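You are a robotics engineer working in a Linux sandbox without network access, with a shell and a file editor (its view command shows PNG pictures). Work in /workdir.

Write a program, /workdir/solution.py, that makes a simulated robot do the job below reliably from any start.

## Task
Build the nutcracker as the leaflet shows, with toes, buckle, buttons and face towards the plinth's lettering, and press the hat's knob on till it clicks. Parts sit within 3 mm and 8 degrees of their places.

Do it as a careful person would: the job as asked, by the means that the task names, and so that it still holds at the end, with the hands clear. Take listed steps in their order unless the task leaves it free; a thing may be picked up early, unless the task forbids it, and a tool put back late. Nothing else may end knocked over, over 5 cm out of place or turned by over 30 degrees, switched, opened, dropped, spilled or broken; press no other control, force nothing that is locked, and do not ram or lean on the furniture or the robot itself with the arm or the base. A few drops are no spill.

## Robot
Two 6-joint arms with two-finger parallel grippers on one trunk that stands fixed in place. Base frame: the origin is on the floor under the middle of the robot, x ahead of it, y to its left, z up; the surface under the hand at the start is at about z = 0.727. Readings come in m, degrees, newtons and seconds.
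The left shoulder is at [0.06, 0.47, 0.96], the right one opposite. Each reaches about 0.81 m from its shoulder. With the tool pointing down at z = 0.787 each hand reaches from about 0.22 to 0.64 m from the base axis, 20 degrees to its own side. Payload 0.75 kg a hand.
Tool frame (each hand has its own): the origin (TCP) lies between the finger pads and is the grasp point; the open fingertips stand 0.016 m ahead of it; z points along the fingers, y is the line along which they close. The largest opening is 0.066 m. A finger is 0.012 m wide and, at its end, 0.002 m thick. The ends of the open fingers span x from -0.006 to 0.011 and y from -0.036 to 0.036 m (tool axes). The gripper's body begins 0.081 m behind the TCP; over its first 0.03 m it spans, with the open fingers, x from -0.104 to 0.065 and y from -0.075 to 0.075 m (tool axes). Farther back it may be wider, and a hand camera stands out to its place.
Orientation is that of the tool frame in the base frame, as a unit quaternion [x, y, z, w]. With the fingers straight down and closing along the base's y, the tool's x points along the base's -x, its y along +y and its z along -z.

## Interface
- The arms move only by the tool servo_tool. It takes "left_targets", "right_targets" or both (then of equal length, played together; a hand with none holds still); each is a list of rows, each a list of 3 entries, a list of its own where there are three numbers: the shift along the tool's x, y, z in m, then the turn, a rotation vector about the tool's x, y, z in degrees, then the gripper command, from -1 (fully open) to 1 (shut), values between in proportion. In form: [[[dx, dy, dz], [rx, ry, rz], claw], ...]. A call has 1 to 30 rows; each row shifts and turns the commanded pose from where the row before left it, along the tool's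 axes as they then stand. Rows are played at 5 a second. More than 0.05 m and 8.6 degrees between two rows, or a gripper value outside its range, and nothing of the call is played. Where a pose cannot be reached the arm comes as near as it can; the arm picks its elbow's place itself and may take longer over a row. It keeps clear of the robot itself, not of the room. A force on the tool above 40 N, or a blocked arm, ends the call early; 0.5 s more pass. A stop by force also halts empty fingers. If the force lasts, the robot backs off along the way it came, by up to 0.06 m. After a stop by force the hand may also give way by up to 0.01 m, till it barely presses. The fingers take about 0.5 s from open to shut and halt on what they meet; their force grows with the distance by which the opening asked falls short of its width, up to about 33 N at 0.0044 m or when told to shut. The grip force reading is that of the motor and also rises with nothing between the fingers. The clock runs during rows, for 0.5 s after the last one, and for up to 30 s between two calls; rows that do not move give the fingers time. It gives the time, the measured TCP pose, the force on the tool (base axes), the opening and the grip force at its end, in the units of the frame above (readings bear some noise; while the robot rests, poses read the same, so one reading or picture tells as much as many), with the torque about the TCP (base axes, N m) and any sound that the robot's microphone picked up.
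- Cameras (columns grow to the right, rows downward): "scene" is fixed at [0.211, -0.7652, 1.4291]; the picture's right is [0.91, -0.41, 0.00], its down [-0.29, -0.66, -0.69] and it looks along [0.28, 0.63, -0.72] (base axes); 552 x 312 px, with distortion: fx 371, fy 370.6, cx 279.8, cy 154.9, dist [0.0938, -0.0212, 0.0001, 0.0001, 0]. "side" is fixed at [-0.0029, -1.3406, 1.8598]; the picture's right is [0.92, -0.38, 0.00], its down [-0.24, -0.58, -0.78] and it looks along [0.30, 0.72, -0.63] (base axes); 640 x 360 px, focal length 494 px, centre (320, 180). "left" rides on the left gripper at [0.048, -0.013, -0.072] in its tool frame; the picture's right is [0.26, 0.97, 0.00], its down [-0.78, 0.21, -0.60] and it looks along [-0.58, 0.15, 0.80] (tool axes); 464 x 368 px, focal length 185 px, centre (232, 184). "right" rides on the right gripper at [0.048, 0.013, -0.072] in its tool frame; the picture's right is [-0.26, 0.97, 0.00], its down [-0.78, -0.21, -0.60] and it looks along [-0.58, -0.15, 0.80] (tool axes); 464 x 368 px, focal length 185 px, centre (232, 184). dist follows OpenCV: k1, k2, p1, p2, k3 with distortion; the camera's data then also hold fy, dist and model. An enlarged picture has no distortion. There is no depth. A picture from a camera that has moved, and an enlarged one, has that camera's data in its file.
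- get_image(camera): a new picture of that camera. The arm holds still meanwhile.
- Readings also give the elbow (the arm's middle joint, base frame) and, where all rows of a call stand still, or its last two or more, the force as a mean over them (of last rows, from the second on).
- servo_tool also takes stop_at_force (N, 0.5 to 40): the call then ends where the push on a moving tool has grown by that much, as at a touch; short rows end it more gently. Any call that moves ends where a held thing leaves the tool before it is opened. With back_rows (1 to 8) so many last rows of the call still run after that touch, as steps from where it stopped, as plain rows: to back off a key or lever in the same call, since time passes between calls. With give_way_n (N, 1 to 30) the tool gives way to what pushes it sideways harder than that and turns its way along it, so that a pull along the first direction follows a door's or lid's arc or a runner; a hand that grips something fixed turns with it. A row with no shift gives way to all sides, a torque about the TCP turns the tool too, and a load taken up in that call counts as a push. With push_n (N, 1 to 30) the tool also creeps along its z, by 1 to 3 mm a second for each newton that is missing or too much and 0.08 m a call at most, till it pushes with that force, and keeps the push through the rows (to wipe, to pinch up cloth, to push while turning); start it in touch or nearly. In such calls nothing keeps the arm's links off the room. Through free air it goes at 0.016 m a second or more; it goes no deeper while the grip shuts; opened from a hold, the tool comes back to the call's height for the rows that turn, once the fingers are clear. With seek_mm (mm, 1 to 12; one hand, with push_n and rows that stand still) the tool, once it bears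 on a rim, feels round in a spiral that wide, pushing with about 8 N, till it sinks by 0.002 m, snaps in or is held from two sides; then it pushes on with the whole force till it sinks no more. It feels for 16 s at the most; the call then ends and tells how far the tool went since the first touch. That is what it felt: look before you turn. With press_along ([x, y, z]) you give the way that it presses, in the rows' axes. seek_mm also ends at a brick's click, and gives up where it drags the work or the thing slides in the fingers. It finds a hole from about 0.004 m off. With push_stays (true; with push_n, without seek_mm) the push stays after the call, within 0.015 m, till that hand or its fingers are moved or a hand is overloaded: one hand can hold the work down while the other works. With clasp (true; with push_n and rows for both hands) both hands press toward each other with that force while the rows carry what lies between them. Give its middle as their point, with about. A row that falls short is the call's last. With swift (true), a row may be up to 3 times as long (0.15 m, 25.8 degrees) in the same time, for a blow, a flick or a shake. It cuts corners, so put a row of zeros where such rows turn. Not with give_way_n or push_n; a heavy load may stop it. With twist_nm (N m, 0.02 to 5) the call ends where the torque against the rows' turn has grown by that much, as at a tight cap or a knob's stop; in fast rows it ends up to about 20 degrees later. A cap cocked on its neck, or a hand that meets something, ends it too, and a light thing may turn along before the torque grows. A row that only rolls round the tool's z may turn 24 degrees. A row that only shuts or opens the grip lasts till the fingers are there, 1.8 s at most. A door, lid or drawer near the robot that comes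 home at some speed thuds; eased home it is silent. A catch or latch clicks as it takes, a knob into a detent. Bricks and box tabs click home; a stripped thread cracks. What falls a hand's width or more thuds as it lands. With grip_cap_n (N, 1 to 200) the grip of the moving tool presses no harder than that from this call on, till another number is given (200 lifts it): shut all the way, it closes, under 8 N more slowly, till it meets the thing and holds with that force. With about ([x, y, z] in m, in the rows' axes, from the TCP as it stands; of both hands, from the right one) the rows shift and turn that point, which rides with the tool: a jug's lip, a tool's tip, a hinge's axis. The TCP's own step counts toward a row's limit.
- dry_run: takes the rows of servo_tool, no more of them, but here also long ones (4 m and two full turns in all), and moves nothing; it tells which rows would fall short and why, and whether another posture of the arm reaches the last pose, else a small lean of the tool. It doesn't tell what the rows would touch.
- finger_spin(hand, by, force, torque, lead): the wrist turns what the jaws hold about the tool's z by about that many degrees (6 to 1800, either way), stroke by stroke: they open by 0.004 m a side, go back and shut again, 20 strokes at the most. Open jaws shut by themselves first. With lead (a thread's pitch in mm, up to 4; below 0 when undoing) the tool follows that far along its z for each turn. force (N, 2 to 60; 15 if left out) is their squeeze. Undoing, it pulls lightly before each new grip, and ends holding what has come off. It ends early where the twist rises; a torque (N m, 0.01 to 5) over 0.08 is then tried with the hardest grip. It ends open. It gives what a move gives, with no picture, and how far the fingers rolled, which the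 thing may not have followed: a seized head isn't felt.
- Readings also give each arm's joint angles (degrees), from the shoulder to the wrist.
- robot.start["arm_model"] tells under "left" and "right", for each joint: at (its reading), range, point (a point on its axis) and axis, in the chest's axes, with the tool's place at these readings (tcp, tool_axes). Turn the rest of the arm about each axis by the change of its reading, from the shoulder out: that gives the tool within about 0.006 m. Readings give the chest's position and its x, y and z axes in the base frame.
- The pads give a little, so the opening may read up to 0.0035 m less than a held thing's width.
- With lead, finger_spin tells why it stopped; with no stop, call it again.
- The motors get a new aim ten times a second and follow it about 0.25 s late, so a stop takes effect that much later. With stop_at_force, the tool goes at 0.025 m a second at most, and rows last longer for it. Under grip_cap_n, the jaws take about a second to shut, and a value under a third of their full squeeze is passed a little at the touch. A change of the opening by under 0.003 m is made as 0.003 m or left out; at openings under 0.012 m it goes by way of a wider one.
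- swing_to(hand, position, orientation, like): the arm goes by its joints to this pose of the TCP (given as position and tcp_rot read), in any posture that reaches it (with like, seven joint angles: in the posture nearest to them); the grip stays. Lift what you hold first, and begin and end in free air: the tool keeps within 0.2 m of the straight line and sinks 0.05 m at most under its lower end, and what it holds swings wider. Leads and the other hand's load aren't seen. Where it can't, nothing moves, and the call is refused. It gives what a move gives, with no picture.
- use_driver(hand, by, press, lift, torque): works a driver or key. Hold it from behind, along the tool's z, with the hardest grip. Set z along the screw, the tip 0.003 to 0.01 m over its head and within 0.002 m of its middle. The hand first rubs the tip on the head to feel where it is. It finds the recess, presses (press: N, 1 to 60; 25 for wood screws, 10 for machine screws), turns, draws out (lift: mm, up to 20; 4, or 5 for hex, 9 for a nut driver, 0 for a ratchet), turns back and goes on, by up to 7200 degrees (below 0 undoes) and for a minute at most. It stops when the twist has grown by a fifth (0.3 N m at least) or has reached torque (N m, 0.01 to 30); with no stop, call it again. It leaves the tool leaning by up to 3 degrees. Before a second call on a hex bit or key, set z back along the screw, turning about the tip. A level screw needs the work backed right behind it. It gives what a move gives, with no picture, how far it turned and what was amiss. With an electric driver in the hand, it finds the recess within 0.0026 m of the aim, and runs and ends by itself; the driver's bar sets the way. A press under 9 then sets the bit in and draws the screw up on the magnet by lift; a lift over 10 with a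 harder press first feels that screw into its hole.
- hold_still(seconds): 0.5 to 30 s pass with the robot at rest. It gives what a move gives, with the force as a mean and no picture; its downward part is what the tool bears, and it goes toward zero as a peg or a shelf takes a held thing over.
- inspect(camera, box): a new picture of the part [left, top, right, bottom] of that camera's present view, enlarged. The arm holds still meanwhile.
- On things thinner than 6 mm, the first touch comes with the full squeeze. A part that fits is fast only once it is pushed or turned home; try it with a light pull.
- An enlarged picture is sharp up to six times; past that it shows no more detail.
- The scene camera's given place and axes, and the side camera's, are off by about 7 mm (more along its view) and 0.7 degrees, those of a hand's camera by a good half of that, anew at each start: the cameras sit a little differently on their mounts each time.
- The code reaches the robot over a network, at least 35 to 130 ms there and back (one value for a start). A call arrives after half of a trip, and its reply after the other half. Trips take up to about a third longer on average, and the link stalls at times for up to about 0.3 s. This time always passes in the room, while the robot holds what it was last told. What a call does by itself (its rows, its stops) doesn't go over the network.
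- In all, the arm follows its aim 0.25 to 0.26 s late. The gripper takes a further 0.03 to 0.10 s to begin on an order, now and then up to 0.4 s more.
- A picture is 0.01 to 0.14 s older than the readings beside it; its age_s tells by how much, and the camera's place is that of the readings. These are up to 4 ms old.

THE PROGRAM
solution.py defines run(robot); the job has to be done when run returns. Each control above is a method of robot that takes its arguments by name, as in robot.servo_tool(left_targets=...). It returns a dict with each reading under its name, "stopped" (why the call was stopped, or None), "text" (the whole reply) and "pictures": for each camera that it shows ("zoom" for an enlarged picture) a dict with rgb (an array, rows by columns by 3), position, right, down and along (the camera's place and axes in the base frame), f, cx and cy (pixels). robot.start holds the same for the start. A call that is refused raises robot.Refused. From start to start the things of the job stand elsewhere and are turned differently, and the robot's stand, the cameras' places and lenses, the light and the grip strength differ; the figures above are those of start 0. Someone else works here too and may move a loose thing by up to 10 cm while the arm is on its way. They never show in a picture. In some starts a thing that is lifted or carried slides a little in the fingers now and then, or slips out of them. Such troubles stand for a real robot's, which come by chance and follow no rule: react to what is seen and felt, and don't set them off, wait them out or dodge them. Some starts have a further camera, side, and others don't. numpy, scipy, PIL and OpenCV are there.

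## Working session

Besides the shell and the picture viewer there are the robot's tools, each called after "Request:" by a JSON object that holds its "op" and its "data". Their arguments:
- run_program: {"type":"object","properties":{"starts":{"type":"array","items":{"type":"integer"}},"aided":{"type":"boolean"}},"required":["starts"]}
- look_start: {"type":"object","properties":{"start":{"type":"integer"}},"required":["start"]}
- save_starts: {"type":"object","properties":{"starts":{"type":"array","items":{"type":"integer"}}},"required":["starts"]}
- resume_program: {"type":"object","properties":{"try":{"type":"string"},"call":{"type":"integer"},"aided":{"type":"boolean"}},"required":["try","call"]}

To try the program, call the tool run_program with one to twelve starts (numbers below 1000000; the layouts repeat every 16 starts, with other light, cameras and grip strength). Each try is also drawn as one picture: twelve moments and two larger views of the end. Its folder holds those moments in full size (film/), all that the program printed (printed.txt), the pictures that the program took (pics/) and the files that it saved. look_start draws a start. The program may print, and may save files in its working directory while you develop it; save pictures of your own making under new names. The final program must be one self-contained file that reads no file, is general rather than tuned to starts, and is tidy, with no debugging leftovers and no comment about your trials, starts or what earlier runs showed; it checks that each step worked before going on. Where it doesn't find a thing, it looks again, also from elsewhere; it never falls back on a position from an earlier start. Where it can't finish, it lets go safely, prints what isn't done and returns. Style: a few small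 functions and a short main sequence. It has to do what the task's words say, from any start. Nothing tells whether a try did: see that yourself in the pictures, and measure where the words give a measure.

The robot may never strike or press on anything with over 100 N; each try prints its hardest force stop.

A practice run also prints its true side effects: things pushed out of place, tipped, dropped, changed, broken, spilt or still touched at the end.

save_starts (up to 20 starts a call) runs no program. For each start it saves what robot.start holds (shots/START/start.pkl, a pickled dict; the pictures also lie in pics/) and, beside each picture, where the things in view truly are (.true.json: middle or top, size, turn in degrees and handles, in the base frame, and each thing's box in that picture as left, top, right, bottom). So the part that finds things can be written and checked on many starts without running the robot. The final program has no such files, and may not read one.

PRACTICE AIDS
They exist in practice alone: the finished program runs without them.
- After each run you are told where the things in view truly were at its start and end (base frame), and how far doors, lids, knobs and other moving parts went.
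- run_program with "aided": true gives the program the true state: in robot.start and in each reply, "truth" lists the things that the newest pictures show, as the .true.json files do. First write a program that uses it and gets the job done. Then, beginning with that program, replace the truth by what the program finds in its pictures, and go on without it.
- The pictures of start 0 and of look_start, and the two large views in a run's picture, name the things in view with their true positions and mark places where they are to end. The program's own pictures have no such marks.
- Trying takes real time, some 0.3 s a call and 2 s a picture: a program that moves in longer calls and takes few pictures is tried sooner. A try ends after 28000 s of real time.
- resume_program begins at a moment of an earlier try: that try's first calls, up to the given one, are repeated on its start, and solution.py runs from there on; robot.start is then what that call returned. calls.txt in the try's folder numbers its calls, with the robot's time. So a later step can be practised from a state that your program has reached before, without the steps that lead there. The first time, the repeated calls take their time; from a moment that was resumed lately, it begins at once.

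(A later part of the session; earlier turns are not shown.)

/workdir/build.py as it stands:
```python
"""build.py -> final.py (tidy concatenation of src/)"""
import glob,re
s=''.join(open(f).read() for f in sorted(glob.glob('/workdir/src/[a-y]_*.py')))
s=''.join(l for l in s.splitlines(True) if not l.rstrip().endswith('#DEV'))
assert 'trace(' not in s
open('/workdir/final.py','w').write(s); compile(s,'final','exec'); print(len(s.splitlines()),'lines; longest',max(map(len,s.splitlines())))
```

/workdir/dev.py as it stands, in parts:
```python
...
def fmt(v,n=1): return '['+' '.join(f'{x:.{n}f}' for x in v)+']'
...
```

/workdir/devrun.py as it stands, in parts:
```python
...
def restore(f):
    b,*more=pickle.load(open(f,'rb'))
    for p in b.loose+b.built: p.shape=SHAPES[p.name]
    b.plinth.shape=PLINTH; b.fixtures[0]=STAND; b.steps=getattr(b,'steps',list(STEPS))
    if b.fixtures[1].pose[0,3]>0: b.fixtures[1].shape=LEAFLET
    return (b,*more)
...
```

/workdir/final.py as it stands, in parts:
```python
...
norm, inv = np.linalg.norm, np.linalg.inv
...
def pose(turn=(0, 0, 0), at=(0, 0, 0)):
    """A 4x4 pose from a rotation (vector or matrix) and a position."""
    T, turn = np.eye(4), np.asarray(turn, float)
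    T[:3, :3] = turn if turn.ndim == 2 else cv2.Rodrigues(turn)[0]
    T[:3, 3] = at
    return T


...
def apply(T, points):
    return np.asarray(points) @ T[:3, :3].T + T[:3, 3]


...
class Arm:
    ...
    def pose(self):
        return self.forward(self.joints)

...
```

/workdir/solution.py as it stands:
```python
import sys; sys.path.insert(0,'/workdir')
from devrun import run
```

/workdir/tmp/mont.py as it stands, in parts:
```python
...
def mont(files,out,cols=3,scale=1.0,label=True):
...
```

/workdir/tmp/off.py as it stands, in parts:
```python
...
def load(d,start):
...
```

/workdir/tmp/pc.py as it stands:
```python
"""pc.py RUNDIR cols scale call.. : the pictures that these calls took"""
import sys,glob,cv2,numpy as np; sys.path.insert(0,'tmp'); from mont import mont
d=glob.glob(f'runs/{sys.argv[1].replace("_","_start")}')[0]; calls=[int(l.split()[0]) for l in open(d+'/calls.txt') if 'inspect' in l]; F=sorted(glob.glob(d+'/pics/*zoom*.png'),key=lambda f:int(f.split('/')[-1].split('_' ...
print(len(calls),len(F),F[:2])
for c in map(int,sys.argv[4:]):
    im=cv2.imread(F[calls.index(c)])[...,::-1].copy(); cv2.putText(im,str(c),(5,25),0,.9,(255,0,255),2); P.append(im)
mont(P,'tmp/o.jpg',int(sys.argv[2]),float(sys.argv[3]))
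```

```bash
cd /workdir && cp tmp/solution_v4.py solution.py && cat > tmp/chk.py <<'EOF'
from devrun import *
for d in sorted(glob.glob('runs/0[234]*')):
    if glob.glob(d+'/survey*.pkl'):
        try: x=pickle.load(open(d+'/lag.pkl','rb')); print(d[5:],type(x).__name__,len(x),end='; ')
        except Exception as e: print(d[5:],'ERR',end='; ')
EOF
./py tmp/chk.py
```

```text
026_start4 list 715; 029_start37 list 228; 029_start56 list 442; 030_start34 tuple 2; 030_start37 tuple 2; 030_start42 tuple 2; 030_start45 tuple 2; 030_start46 tuple 2; 030_start47 tuple 2; 031_start131 tuple 2; 031_start133 tuple 2; 031_start134 tuple 2; 031_start136 tuple 2; 031_start137 tuple 2; 031_start141 tuple 2; 031_start142 tuple 2; 031_start143 tuple 2; 032_start144 tuple 2; 032_start145 tuple 2; 032_start146 tuple 2; 032_start148 tuple 2; 032_start151 tuple 2; 032_start154 tuple 2; 032_start155 tuple 2; 032_start156 tuple 2; 033_start161 tuple 2; 033_start165 tuple 2; 033_start166 tuple 2; 033_start168 tuple 2; 033_start169 tuple 2; 033_start173 tuple 2; 033_start174 tuple 2; 033_start175 tuple 2; 035_start178 tuple 2; 035_start193 tuple 2; 035_start196 tuple 2; 035_start198 tuple 2; 035_start199 tuple 2; 035_start201 tuple 2; 035_start202 tuple 2; 035_start203 tuple 2; 036_start204 tuple 2; 036_start205 tuple 2; 036_start206 tuple 2; 036_start207 tuple 2; 036_start210 tuple 2; 036_start211 tuple 2; 036_start213 tuple 2; 036_start216 tuple 2; 037_start217 tuple 2; 037_start218 tuple 2; 037_start219 tuple 2; 037_start220 tuple 2; 037_start224 tuple 2; 037_start225 tuple 2; 037_start229 tuple 2; 037_start230 tuple 2; 040_start221 tuple 2; 040_start232 tuple 2; 040_start241 tuple 2; 040_start245 tuple 2; 040_start248 tuple 2; 040_start312 tuple 2; 042_start232 tuple 2; 042_start264 tuple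 2; 042_start280 tuple 2; 042_start296 tuple 2; 042_start329 tuple 2; 042_start330 tuple 2; 042_start331 tuple 2; 042_start332 tuple 2; 044_start232 tuple 2; 
```

```bash
cd /workdir && (N=3 S=1 ./py tmp/s2.py 044 042_start296 040_start248 036_start213 > tmp/reg1.txt 2>&1 & N=3 S=1 ./py tmp/s2.py 036_start205 033_start173 033_start165 030_start45 > tmp/reg2.txt 2>&1; wait); cat tmp/reg1.txt tmp/reg2.txt
```

```text
Still running in the background as job /tmp/bash_jobs.1000/3a07446a1ebf (pid 8137).
```

```bash
cd /workdir && sleep 420; cat tmp/reg1.txt tmp/reg2.txt
```

```text
036_start213 240 head57 | false knob24 knob18 arm17 cpu171
036_start213 1574 MISS:drum[0.53 0.59]best0.00 | false drum11 drum11 drum11 cpu68
036_start213 1784 MISS:drum[0.53 0.59]best0.00 | false drum11 drum10 drum9 cpu72
040_start248 140 head36 TILT:knob39(15/90) drum41 | false knob26 knob25 knob25 cpu339
040_start248 282 head33 TILT:knob52(25/90) drum41 | false drum18 drum17 head16 cpu289
040_start248 639 leg43 head30 TILT:knob42(21/90) drum40 | false leg25 head18 head18 cpu312
042_start296 126 head45 TILT:knob42(16/90) | false knob25 knob25 knob25 cpu104
042_start296 1049 | false knob18 knob14 knob13 cpu10
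042_start296 1125 | false knob15 knob15 knob13 cpu9
030_start45 119 head50 | false leg21 knob20 knob19 cpu84
030_start45 344 head47 hat40 | false knob21 leg19 knob19 cpu126
030_start45 567 head48 | false knob19 knob16 knob16 cpu98
033_start165 106 head58 | false leg38 leg15 knob13 cpu127
033_start165 1212 TILT:head54(1/180) | false knob19 knob17 knob15 cpu50
033_start165 1296 TILT:head59(0/180) | false knob21 knob16 knob14 cpu55
033_start173 127 head61 knob42 | false knob24 knob22 knob21 cpu91
033_start173 968 drum41 | false drum23 knob21 knob18 cpu55
033_start173 1100 drum40 | false knob20 knob20 knob18 cpu31
036_start205 112 head65 knob40 | false knob24 knob23 knob21 cpu118
036_start205 210 head73 | false knob22 head18 knob17 cpu97
036_start205 343 head66 knob41 | false knob23 knob23 knob20 cpu125
```

```bash
cd /workdir && tail -4 tmp/reg1.txt; cat runs/036_start213/printed.txt; grep -E "^==|Trouble|SITS drum|plan drum" runs/036_start213/log.txt | tail -14 | cut -c1-150; cat > tmp/o5.py <<'EOF'
from devrun import *
_,TR=pickle.load(open('runs/036_start213/lag.pkl','rb')); last=None
for _,c,T in TR:
    for t in T or []:
        if t['name'].endswith('drum') and (last is None or norm(np.array(t['centre'])-last)>.01): last=np.array(t['centre']); print(c,t['centre'],t['tilt'])
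b,V=restore('runs/036_start213/survey1574.pkl'); print(fmt(b.board.pose[:3,3],3),fmt(apply(inv(b.board.pose),last),3))
mont([v.rgb for v in V[:5]],'tmp/o.jpg',3,.55)
EOF
./py tmp/o5.py
```

```text
040_start248 639 leg43 head30 TILT:knob42(21/90) drum40 | false leg25 head18 head18 cpu312
042_start296 126 head45 TILT:knob42(16/90) | false knob25 knob25 knob25 cpu104
042_start296 1049 | false knob18 knob14 knob13 cpu10
042_start296 1125 | false knob15 knob15 knob13 cpu9
== 5 chest call 945 pics 242 t 1713 cpu 176 wall 1768
== 6 arm call 1023 pics 260 t 1851 cpu 188 wall 1888
== 7 arm call 1092 pics 276 t 1967 cpu 194 wall 2018
== 8 head call 1155 pics 292 t 2062 cpu 199 wall 2124
== 9 hat call 1346 pics 324 t 2481 cpu 250 wall 2526
== 10 knob call 1408 pics 340 t 2578 cpu 256 wall 2643
== 11 drum call 1474 pics 356 t 2685 cpu 260 wall 2786
plan drum:L70s(5.1) home
Trouble: the drum is not in the fingers.
== 11 drum call 1714 pics 480 t 3063 cpu 329 wall 3097
Trouble: no drum is to be seen.
== 11 drum call 1924 pics 600 t 3402 cpu 386 wall 3383
Trouble: no drum is to be seen.
== end call 1994 pics 640 cpu 387 wall 3459 mem 444
6 [0.662, 0.28, 0.738] 90
1511 [0.527, 0.593, 0.008] 90
[0.468 -0.033 0.733] [-0.558 -0.285 -0.726]
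```

```bash
cd /workdir && pkill -f s2.py; cat > tmp/e3.py <<'EOF'
import sys; sys.path.insert(0,'tmp'); from ed import ed
ed('h','''    for points in enumerate(peaks), enumerate(flanks * thorough, len(peaks)):
        for upright, (rank, point) in itertools.product((True, False), points):''',
'''    for ranked in [enumerate(peaks)] + [enumerate(flanks, len(peaks))] * thorough:
        for upright, (rank, point) in itertools.product((True, False), ranked):''',
'norm(peaks + flanks - point, axis=1)','norm(np.array(peaks + flanks) - point, axis=1)')
EOF
./py tmp/e3.py && ./py build.py && cp final.py solution.py && cp final.py tmp/solution_v5.py && rm -rf tmp/src_v5 && cp -r src tmp/src_v5 && diff tmp/solution_v4.py solution.py; grep -nE "trace|DEV|open\(|pickle" solution.py; wc -l solution.py; head -30 solution.py
```

```text
1697 lines; longest 134
1204c1204
<     """Points on and around the board at which the views agree that something small stands out, the plainest first."""
---
>     """Where on and around the board the views agree that something stands out: the peaks and the flanks, plainest first."""
1213,1214c1213,1218
<     peaks = (strength == ndimage.maximum_filter(strength, 7)) & (strength > 0.7)
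<     return points[peaks][np.argsort(-strength[peaks])][:45]
---
>     tops = (strength == ndimage.maximum_filter(strength, 7)) & (strength > 0.7)
>     peaks, flanks = list(points[tops][np.argsort(-strength[tops])][:45]), []
>     for point in points[strength > 1.8][np.argsort(-strength[strength > 1.8])]:  # close neighbours share a peak
>         if norm(np.array(peaks + flanks) - point, axis=1).min() > 28 * MM:
>             flanks.append(point)
>     return peaks, flanks[:60]
1269c1273
<     """1, or less for a part that would be upside down, or sunk in the table, the board or the plinth."""
---
>     """1, or less for a part that would be upside down, or sunk in the furnishings or the plinth."""
1271c1275
<     sunk = room(part.corners, ground + [bench.plinth] * (part.name != 'drum')) < -3 * MM
---
>     sunk = room(part.corners, ground + bench.fixtures + [bench.plinth] * (part.name != 'drum')) < -3 * MM
1307c1311
< def find_parts(bench, views, found, spares):
---
> def find_parts(bench, views, found, thorough):
1312,1317c1316,1322
<     points = bumps(bench, views)
<     for upright, (rank, point) in itertools.product((True, False), enumerate(points)):
<         sure, lacking = best_kit(bench, found, np.interp(rank, (10, 24), (SURE, 0.8 * SURE)))
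<         if lacking and room(point, sure) > 8 * MM:
<             pieces = clear_views(bench, views, point)
<             found += [try_kind(bench, pieces, point, kind, upright, spares=spares) for kind in lacking]
---
>     peaks, flanks = bumps(bench, views)
>     for ranked in [enumerate(peaks)] + [enumerate(flanks, len(peaks))] * thorough:
>         for upright, (rank, point) in itertools.product((True, False), ranked):
>             sure, lacking = best_kit(bench, found, np.interp(rank, (10, 24), (SURE, 0.8 * SURE)))
>             if lacking and room(point, sure) > 8 * MM:
>                 pieces = clear_views(bench, views, point)
>                 found += [try_kind(bench, pieces, point, kind, upright, spares=12 if thorough else 2) for kind in lacking]
1319c1324
<     bench.suspects = [Body(SHAPES[kind], pose(at=point)) for kind in lacking for point in points[:20]
---
>     bench.suspects = [Body(SHAPES[kind], pose(at=point)) for kind in lacking for point in peaks[:20]
1330c1335
<         find_parts(bench, views, found, 12 if again else 2)
---
>         find_parts(bench, views, found, again)
941:    def reopen(self, part):
1645:        bench.reopen(bench.built[0])
1664:        bench.reopen(bench.built[-1])
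1697 solution.py
"""Builds the nutcracker kit on its plinth, in the leaflet's order, and presses the hat's knob on till it clicks.

Things are found and measured by fitting the edges of their models to pictures from the two hand cameras.
The arms are first calibrated on the plinth. Then, for each step, one arm takes the part (setting it down and gripping
it anew if no single grasp serves), the other arm's camera watches it onto its seat, and both check how it sits.
"""
import collections
import contextlib
import copy
import functools
import itertools

import cv2
import numpy as np
from scipy import ndimage
from scipy.optimize import least_squares
from scipy.sparse.csgraph import dijkstra
from scipy.spatial import ConvexHull
from scipy.spatial.transform import Rotation

MM, DEG = 0.001, np.pi / 180
X, Y, Z = np.eye(3)
norm, inv = np.linalg.norm, np.linalg.inv


# ---------------------------------------------------------------- poses

def pose(turn=(0, 0, 0), at=(0, 0, 0)):
    """A 4x4 pose from a rotation (vector or matrix) and a position."""
    T, turn = np.eye(4), np.asarray(turn, float)
```

Request:
{"op": "run_program", "data": {"starts": [424,425,426,427,428,429,430,431], "aided": false}}

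```text
start 424: the program ran to its end; ended at 2008 s after 1121 calls; force stops 0; side effects: none; picture: runs/055_start424/film.png
truly, at the start (base frame, m): green plinth middle [0.335, 0.188, 0.804], turned 27.0 degrees; black boot middle [0.289, 0.383, 0.763], turned -115.0 degrees; white leg middle [0.319, 0.299, 0.762], turned -31.0 degrees; black boot middle [0.431, 0.356, 0.763], turned -142.0 degrees; white leg middle [0.207, 0.401, 0.753], turned 80.0 degrees; belted coat skirt middle [0.393, 0.419, 0.759], turned 21.0 degrees; red chest middle [0.532, 0.025, 0.775], turned 29.0 degrees; red arm middle [0.604, -0.128, 0.769], turned -21.0 degrees; red arm middle [0.524, -0.138, 0.769], turned -33.0 degrees; painted head middle [0.323, -0.036, 0.768], turned 139.0 degrees; tall black hat middle [0.517, 0.26, 0.767], turned -93.0 degrees; blue drum middle [0.324, 0.476, 0.76], turned 36.0 degrees; gold hat knob middle [0.552, 0.108, 0.75], turned 173.0 degrees; grey project board middle [0.379, 0.202, 0.736], turned -77.0 degrees; nutcracker leaflet middle [0.713, 0.131, 0.863], turned -76.0 degrees
truly, at the end (base frame, m): green plinth middle [0.335, 0.188, 0.804], turned 27.0 degrees; black boot middle [0.322, 0.185, 0.793], turned 29.0 degrees; white leg middle [0.318, 0.191, 0.834], turned -126.0 degrees; black boot middle [0.347, 0.197, 0.793], turned 27.0 degrees; white leg middle [0.343, 0.204, 0.834], turned -109.0 degrees; belted coat skirt middle [0.331, 0.198, 0.871], turned 27.0 degrees; red chest middle [0.331, 0.198, 0.911], turned 27.0 degrees; red arm middle [0.366, 0.215, 0.91], turned -84.0 degrees; red arm middle [0.296, 0.181, 0.91], turned 55.0 degrees; painted head middle [0.332, 0.195, 0.959], turned 27.0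 degrees; tall black hat middle [0.331, 0.198, 0.999], turned -96.0 degrees; blue drum middle [0.395, 0.191, 0.782], turned 105.0 degrees; gold hat knob middle [0.331, 0.198, 1.027], turned 74.0 degrees
The nutcracker is built and its knob has clicked.

start 425: the program ran to its end; ended at 1871 s after 1086 calls; force stops 0; side effects: none; picture: runs/055_start425/film.png
truly, at the start (base frame, m): green plinth middle [0.422, 0.022, 0.795], turned -82.0 degrees; black boot middle [0.555, 0.034, 0.754], turned -135.0 degrees; white leg middle [0.401, 0.171, 0.753], turned -82.0 degrees; black boot middle [0.295, 0.148, 0.754], turned 4.0 degrees; white leg middle [0.311, 0.204, 0.753], turned 138.0 degrees; belted coat skirt middle [0.289, 0.028, 0.75], turned 4.0 degrees; red chest middle [0.559, -0.171, 0.766], turned 85.0 degrees; red arm middle [0.358, -0.363, 0.76], turned -61.0 degrees; red arm middle [0.442, -0.377, 0.76], turned -113.0 degrees; painted head middle [0.462, -0.149, 0.759], turned -41.0 degrees; tall black hat middle [0.373, -0.153, 0.757], turned 72.0 degrees; blue drum middle [0.469, 0.356, 0.751], turned 19.0 degrees; gold hat knob middle [0.363, -0.097, 0.741], turned 121.0 degrees; grey project board middle [0.422, 0.022, 0.727], turned -82.0 degrees
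truly, at the end (base frame, m): green plinth middle [0.421, 0.022, 0.795], turned -82.0 degrees; black boot middle [0.422, 0.036, 0.784], turned -82.0 degrees; white leg middle [0.429, 0.037, 0.825], turned -165.0 degrees; black boot middle [0.426, 0.009, 0.784], turned -83.0 degrees; white leg middle [0.433, 0.009, 0.825], turned -70.0 degrees; belted coat skirt middle [0.431, 0.024, 0.862], turned -81.0 degrees; red chest middle [0.431, 0.024, 0.902], turned -81.0 degrees; red arm middle [0.425, 0.062, 0.901], turned -90.0 degrees; red arm middle [0.437, -0.014, 0.901], turned -5.0 degrees; painted head middle [0.428, 0.024, 0.95], turned -81.0 degrees; tall black hat middle [0.432, 0.025, 0.99], turned 121.0 degrees; blue drum middle [0.404, -0.036, 0.773], turned -33.0 degrees; gold hat knob middle [0.432, 0.025, 1.018], turned -93.0 degrees
The nutcracker is built and its knob has clicked.

start 426: the program ran to its end; ended at 2069 s after 1140 calls; force stops 0; side effects: none; picture: runs/055_start426/film.png
truly, at the start (base frame, m): green plinth middle [0.511, -0.048, 0.797], turned -38.0 degrees; black boot middle [0.353, -0.055, 0.755], turned -8.0 degrees; white leg middle [0.485, 0.097, 0.754], turned 111.0 degrees; black boot middle [0.299, 0.238, 0.755], turned -120.0 degrees; white leg middle [0.344, -0.141, 0.754], turned 113.0 degrees; belted coat skirt middle [0.564, 0.139, 0.752], turned -58.0 degrees; red chest middle [0.592, -0.218, 0.768], turned -82.0 degrees; red arm middle [0.572, -0.395, 0.761], turned 72.0 degrees; red arm middle [0.461, -0.331, 0.765], turned -82.0 degrees; painted head middle [0.47, -0.237, 0.76], turned 111.0 degrees; tall black hat middle [0.383, -0.282, 0.759], turned 45.0 degrees; blue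 drum middle [0.412, 0.215, 0.752], turned -73.0 degrees; gold hat knob middle [0.543, -0.19, 0.742], turned 77.0 degrees; grey project board middle [0.478, -0.041, 0.728], turned -82.0 degrees
truly, at the end (base frame, m): green plinth middle [0.513, -0.043, 0.797], turned -38.0 degrees; black boot middle [0.504, -0.033, 0.785], turned -38.0 degrees; white leg middle [0.508, -0.027, 0.826], turned 134.0 degrees; black boot middle [0.526, -0.05, 0.785], turned -38.0 degrees; white leg middle [0.53, -0.044, 0.826], turned 153.0 degrees; belted coat skirt middle [0.519, -0.036, 0.864], turned -38.0 degrees; red chest middle [0.519, -0.036, 0.904], turned -37.0 degrees; red arm middle [0.551, -0.06, 0.902], turned 144.0 degrees; red arm middle [0.489, -0.012, 0.902], turned 28.0 degrees; painted head middle [0.517, -0.039, 0.951], turned -37.0 degrees; tall black hat middle [0.519, -0.036, 0.992], turned -12.0 degrees; blue drum middle [0.542, -0.097, 0.774], turned 115.0 degrees; gold hat knob middle [0.519, -0.036, 1.02], turned -87.0 degrees
The nutcracker is built and its knob has clicked.

start 427: the program ran to its end; ended at 2048 s after 1130 calls; force stops 0; side effects: none; picture: runs/055_start427/film.png
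truly, at the start (base frame, m): green plinth middle [0.428, 0.029, 0.802], turned -64.0 degrees; black boot middle [0.565, 0.058, 0.761], turned 171.0 degrees; white leg middle [0.453, 0.173, 0.76], turned -153.0 degrees; black boot middle [0.333, 0.171, 0.761], turned 143.0 degrees; white leg middle [0.552, 0.148, 0.76], turned 80.0 degrees; belted coat skirt middle [0.586, 0.292, 0.757], turned 108.0 degrees; red chest middle [0.596, -0.079, 0.773], turned -6.0 degrees; red arm middle [0.385, -0.327, 0.767], turned 11.0 degrees; red arm middle [0.529, -0.341, 0.767], turned 9.0 degrees; painted head middle [0.572, -0.191, 0.766], turned -4.0 degrees; tall black hat middle [0.435, -0.162, 0.764], turned -123.0 degrees; blue drum middle [0.423, 0.322, 0.758], turned -100.0 degrees; gold hat knob middle [0.316, -0.033, 0.748], turned 6.0 degrees; grey project board middle [0.445, 0.035, 0.734], turned -88.0 degrees
truly, at the end (base frame, m): green plinth middle [0.429, 0.028, 0.802], turned -64.0 degrees; black boot middle [0.425, 0.041, 0.791], turned -65.0 degrees; white leg middle [0.432, 0.045, 0.832], turned -97.0 degrees; black boot middle [0.437, 0.016, 0.791], turned -61.0 degrees; white leg middle [0.444, 0.019, 0.832], turned 47.0 degrees; belted coat skirt middle [0.438, 0.032, 0.869], turned -64.0 degrees; red chest middle [0.438, 0.032, 0.909], turned -64.0 degrees; red arm middle [0.456, -0.003, 0.907], turned 95.0 degrees; painted head middle [0.435, 0.03, 0.956], turned -64.0 degrees; tall black hat middle [0.438, 0.032, 0.997], turned -56.0 degrees; blue drum middle [0.43, -0.033, 0.78], turned -34.0 degrees; gold hat knob middle [0.438, 0.032, 1.025], turned -155.0 degrees
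The nutcracker is built and its knob has clicked.

start 428: the program ran to its end; ended at 2282 s after 1238 calls; force stops 0; side effects: none; picture: runs/055_start428/film.png
truly, at the start (base frame, m): green plinth middle [0.476, 0.001, 0.799], turned -100.0 degrees; black boot middle [0.393, 0.318, 0.757], turned 60.0 degrees; white leg middle [0.501, 0.149, 0.756], turned -100.0 degrees; black boot middle [0.599, 0.166, 0.757], turned -5.0 degrees; white leg middle [0.406, 0.241, 0.756], turned 158.0 degrees; belted coat skirt middle [0.358, 0.137, 0.754], turned 65.0 degrees; red chest middle [0.549, -0.211, 0.77], turned 174.0 degrees; red arm middle [0.547, -0.38, 0.763], turned 140.0 degrees; red arm middle [0.349, -0.344, 0.763], turned -86.0 degrees; painted head middle [0.595, -0.113, 0.762], turned 81.0 degrees; tall black hat middle [0.307, -0.099, 0.761], turned -91.0 degrees; blue drum middle [0.521, 0.324, 0.754], turned 156.0 degrees; gold hat knob middle [0.445, -0.193, 0.744], turned 151.0 degrees; grey project board middle [0.476, 0.001, 0.73], turned -100.0 degrees
truly, at the end (base frame, m): green plinth middle [0.476, 0.001, 0.799], turned -99.0 degrees; black boot middle [0.477, -0.013, 0.787], turned -98.0 degrees; white leg middle [0.488, 0.013, 0.828], turned -163.0 degrees; black boot middle [0.481, 0.014, 0.787], turned -97.0 degrees; white leg middle [0.484, -0.014, 0.828], turned 46.0 degrees; belted coat skirt middle [0.486, 0.0, 0.866], turned -98.0 degrees; red chest middle [0.486, 0.0, 0.906], turned -96.0 degrees; red arm middle [0.482, -0.039, 0.904], turned -128.0 degrees; red arm middle [0.49, 0.038, 0.904], turned -120.0 degrees; painted head middle [0.483, 0.0, 0.953], turned -96.0 degrees; tall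 black hat middle [0.486, 0.0, 0.994], turned -169.0 degrees; blue drum middle [0.443, -0.05, 0.776], turned 96.0 degrees; gold hat knob middle [0.486, 0.0, 1.022], turned -111.0 degrees
Trouble: the leg is not where it was seen.
The nutcracker is built and its knob has clicked.

start 429: the program ran to its end; ended at 2362 s after 1308 calls; force stops 0; side effects: none; picture: runs/055_start429/film.png
truly, at the start (base frame, m): green plinth middle [0.446, 0.041, 0.813], turned -168.0 degrees; black boot middle [0.583, 0.083, 0.771], turned 136.0 degrees; white leg middle [0.483, 0.151, 0.77], turned -83.0 degrees; black boot middle [0.462, 0.232, 0.771], turned -63.0 degrees; white leg middle [0.299, 0.172, 0.749], turned -87.0 degrees; belted coat skirt middle [0.642, -0.004, 0.768], turned 5.0 degrees; red chest middle [0.625, -0.204, 0.784], turned -94.0 degrees; red arm middle [0.637, -0.371, 0.777], turned 139.0 degrees; red arm middle [0.485, -0.287, 0.781], turned -83.0 degrees; painted head middle [0.501, -0.095, 0.776], turned 92.0 degrees; tall black hat middle [0.414, -0.226, 0.775], turned -172.0 degrees; blue drum middle [0.569, 0.327, 0.768], turned -132.0 degrees; gold hat knob middle [0.547, -0.192, 0.758], turned -148.0 degrees; grey project board middle [0.502, 0.003, 0.744], turned -83.0 degrees
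truly, at the end (base frame, m): green plinth middle [0.451, 0.035, 0.813], turned -169.0 degrees; black boot middle [0.465, 0.035, 0.801], turned -169.0 degrees; white leg middle [0.467, 0.028, 0.842], turned -1.0 degrees; black boot middle [0.438, 0.029, 0.801], turned -169.0 degrees; white leg middle [0.44, 0.022, 0.842], turned 138.0 degrees; belted coat skirt middle [0.454, 0.025, 0.879], turned -169.0 degrees; red chest middle [0.454, 0.025, 0.919], turned -169.0 degrees; red arm middle [0.416, 0.018, 0.918], turned -139.0 degrees; red arm middle [0.492, 0.033, 0.918], turned 7.0 degrees; painted head middle [0.454, 0.028, 0.967], turned -169.0 degrees; tall black hat middle [0.454, 0.025, 1.007], turned -92.0 degrees; blue drum middle [0.393, 0.049, 0.79], turned -172.0 degrees; gold hat knob middle [0.454, 0.025, 1.036], turned -77.0 degrees
The nutcracker is built and its knob has clicked.

start 430: the program ran to its end; ended at 2372 s after 1274 calls; force stops 0; side effects: none; picture: runs/055_start430/film.png
truly, at the start (base frame, m): green plinth middle [0.444, 0.111, 0.795], turned 83.0 degrees; black boot middle [0.394, 0.322, 0.753], turned -150.0 degrees; white leg middle [0.391, 0.252, 0.752], turned 38.0 degrees; black boot middle [0.279, 0.094, 0.753], turned -60.0 degrees; white leg middle [0.21, 0.297, 0.731], turned -93.0 degrees; belted coat skirt middle [0.471, 0.314, 0.75], turned 17.0 degrees; red chest middle [0.491, -0.099, 0.766], turned -7.0 degrees; red arm middle [0.485, -0.279, 0.759], turned -35.0 degrees; red arm middle [0.585, -0.244, 0.759], turned -140.0 degrees; painted head middle [0.63, 0.069, 0.74], turned 104.0 degrees; tall black hat middle [0.329, -0.051, 0.757], turned 84.0 degrees; blue drum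 middle [0.363, 0.449, 0.736], turned 7.0 degrees; gold hat knob middle [0.38, -0.045, 0.74], turned -27.0 degrees; grey project board middle [0.413, 0.089, 0.726], turned -83.0 degrees
truly, at the end (base frame, m): green plinth middle [0.447, 0.108, 0.795], turned 83.0 degrees; black boot middle [0.447, 0.122, 0.783], turned 83.0 degrees; white leg middle [0.436, 0.095, 0.824], turned 100.0 degrees; black boot middle [0.443, 0.094, 0.783], turned 83.0 degrees; white leg middle [0.439, 0.123, 0.824], turned -13.0 degrees; belted coat skirt middle [0.437, 0.109, 0.862], turned 83.0 degrees; red chest middle [0.437, 0.109, 0.902], turned 84.0 degrees; red arm middle [0.442, 0.148, 0.9], turned -1.0 degrees; red arm middle [0.433, 0.07, 0.9], turned -68.0 degrees; painted head middle [0.44, 0.108, 0.949], turned 84.0 degrees; tall black hat middle [0.437, 0.109, 0.99], turned 98.0 degrees; blue drum middle [0.479, 0.16, 0.772], turned -137.0 degrees; gold hat knob middle [0.437, 0.109, 1.018], turned -168.0 degrees
Trouble: the leg is not where it was seen.
The nutcracker is built and its knob has clicked.

start 431: the program ran to its end; ended at 2306 s after 1257 calls; force stops 0; side effects: none; picture: runs/055_start431/film.png
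truly, at the start (base frame, m): green plinth middle [0.448, 0.098, 0.811], turned 113.0 degrees; black boot middle [0.294, 0.168, 0.748], turned -74.0 degrees; white leg middle [0.464, 0.247, 0.769], turned -33.0 degrees; black boot middle [0.36, 0.268, 0.77], turned -16.0 degrees; white leg middle [0.295, 0.078, 0.748], turned 91.0 degrees; belted coat skirt middle [0.631, 0.07, 0.763], turned -95.0 degrees; red chest middle [0.547, -0.104, 0.782], turned -94.0 degrees; red arm middle [0.528, -0.294, 0.776], turned -152.0 degrees; red arm middle [0.401, -0.275, 0.776], turned 96.0 degrees; painted head middle [0.476, -0.117, 0.775], turned -148.0 degrees; tall black hat middle [0.338, -0.046, 0.773], turned -172.0 degrees; blue drum middle [0.592, 0.397, 0.767], turned 49.0 degrees; gold hat knob middle [0.494, -0.039, 0.757], turned -6.0 degrees; grey project board middle [0.472, 0.092, 0.743], turned -94.0 degrees
truly, at the end (base frame, m): green plinth middle [0.45, 0.096, 0.811], turned 113.0 degrees; black boot middle [0.453, 0.082, 0.8], turned 113.0 degrees; white leg middle [0.435, 0.105, 0.841], turned -132.0 degrees; black boot middle [0.442, 0.108, 0.8], turned 112.0 degrees; white leg middle [0.446, 0.079, 0.841], turned -114.0 degrees; belted coat skirt middle [0.44, 0.092, 0.878], turned 113.0 degrees; red chest middle [0.441, 0.092, 0.918], turned 113.0 degrees; red arm middle [0.425, 0.128, 0.917], turned -178.0 degrees; red arm middle [0.456, 0.057, 0.917], turned -172.0 degrees; painted head middle [0.443, 0.093, 0.966], turned 113.0 degrees; tall black hat middle [0.44, 0.092, 1.006], turned -150.0 degrees; blue drum middle [0.451, 0.156, 0.789], turned -89.0 degrees; gold hat knob middle [0.44, 0.092, 1.034], turned -165.0 degrees
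The nutcracker is built and its knob has clicked.
```

View /workdir/runs/055_start427/film.png

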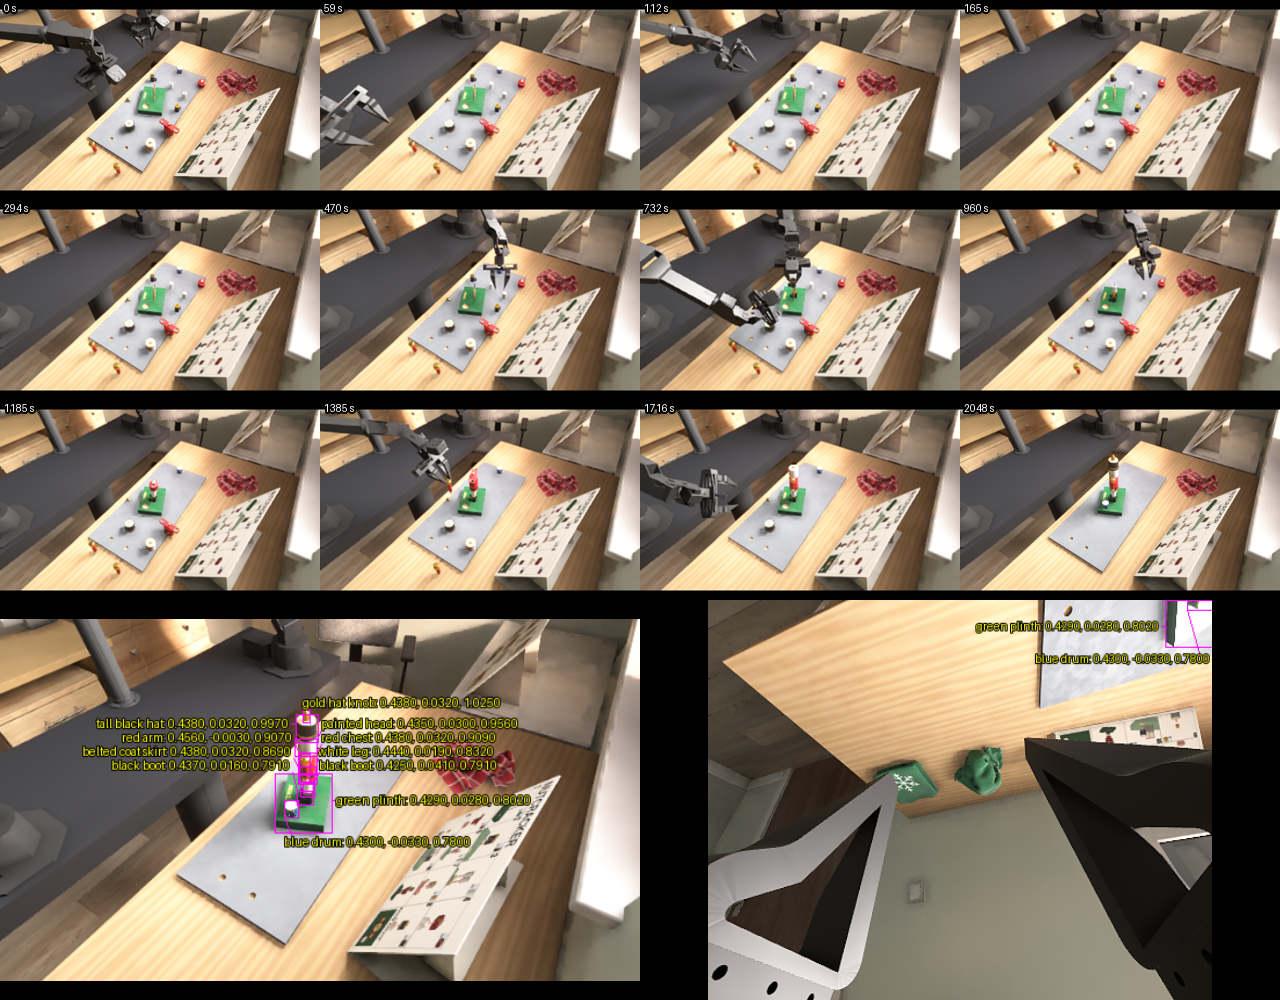

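```bash
cd /workdir && grep inspect runs/055_start427/calls.txt | tail -48 | awk '{printf "%s ",$1}'
```

```text
934 939 942 949 962 963 964 965 968 969 970 971 984 985 986 987 995 1002 1006 1012 1025 1026 1027 1028 1031 1032 1033 1034 1049 1050 1051 1052 1059 1063 1067 1074 1094 1095 1096 1097 1100 1101 1102 1103 1119 1120 1121 1122 
```

```bash
cd /workdir && ./py tmp/pc.py 055_427 3 0.5 1102 1103 1121 1122 1096 1097
```

```text
276 276 ['runs/055_start427/pics/008_zoom.png', 'runs/055_start427/pics/009_zoom.png']
```

View /workdir/tmp/o.jpg

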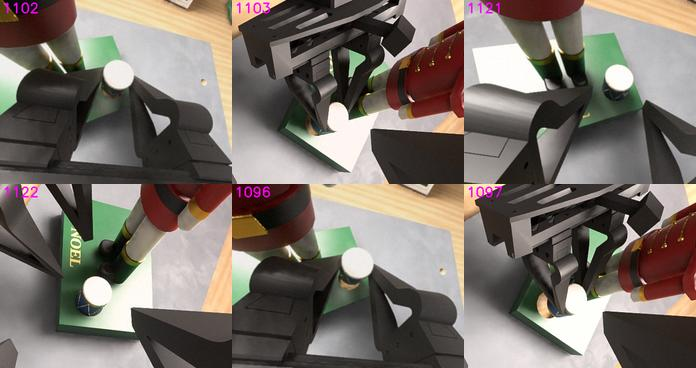

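```bash
cd /workdir && ./py tmp/pc.py 055_427 3 1 1097 1103 986 987 1051 1052
```

```text
276 276 ['runs/055_start427/pics/008_zoom.png', 'runs/055_start427/pics/009_zoom.png']
```

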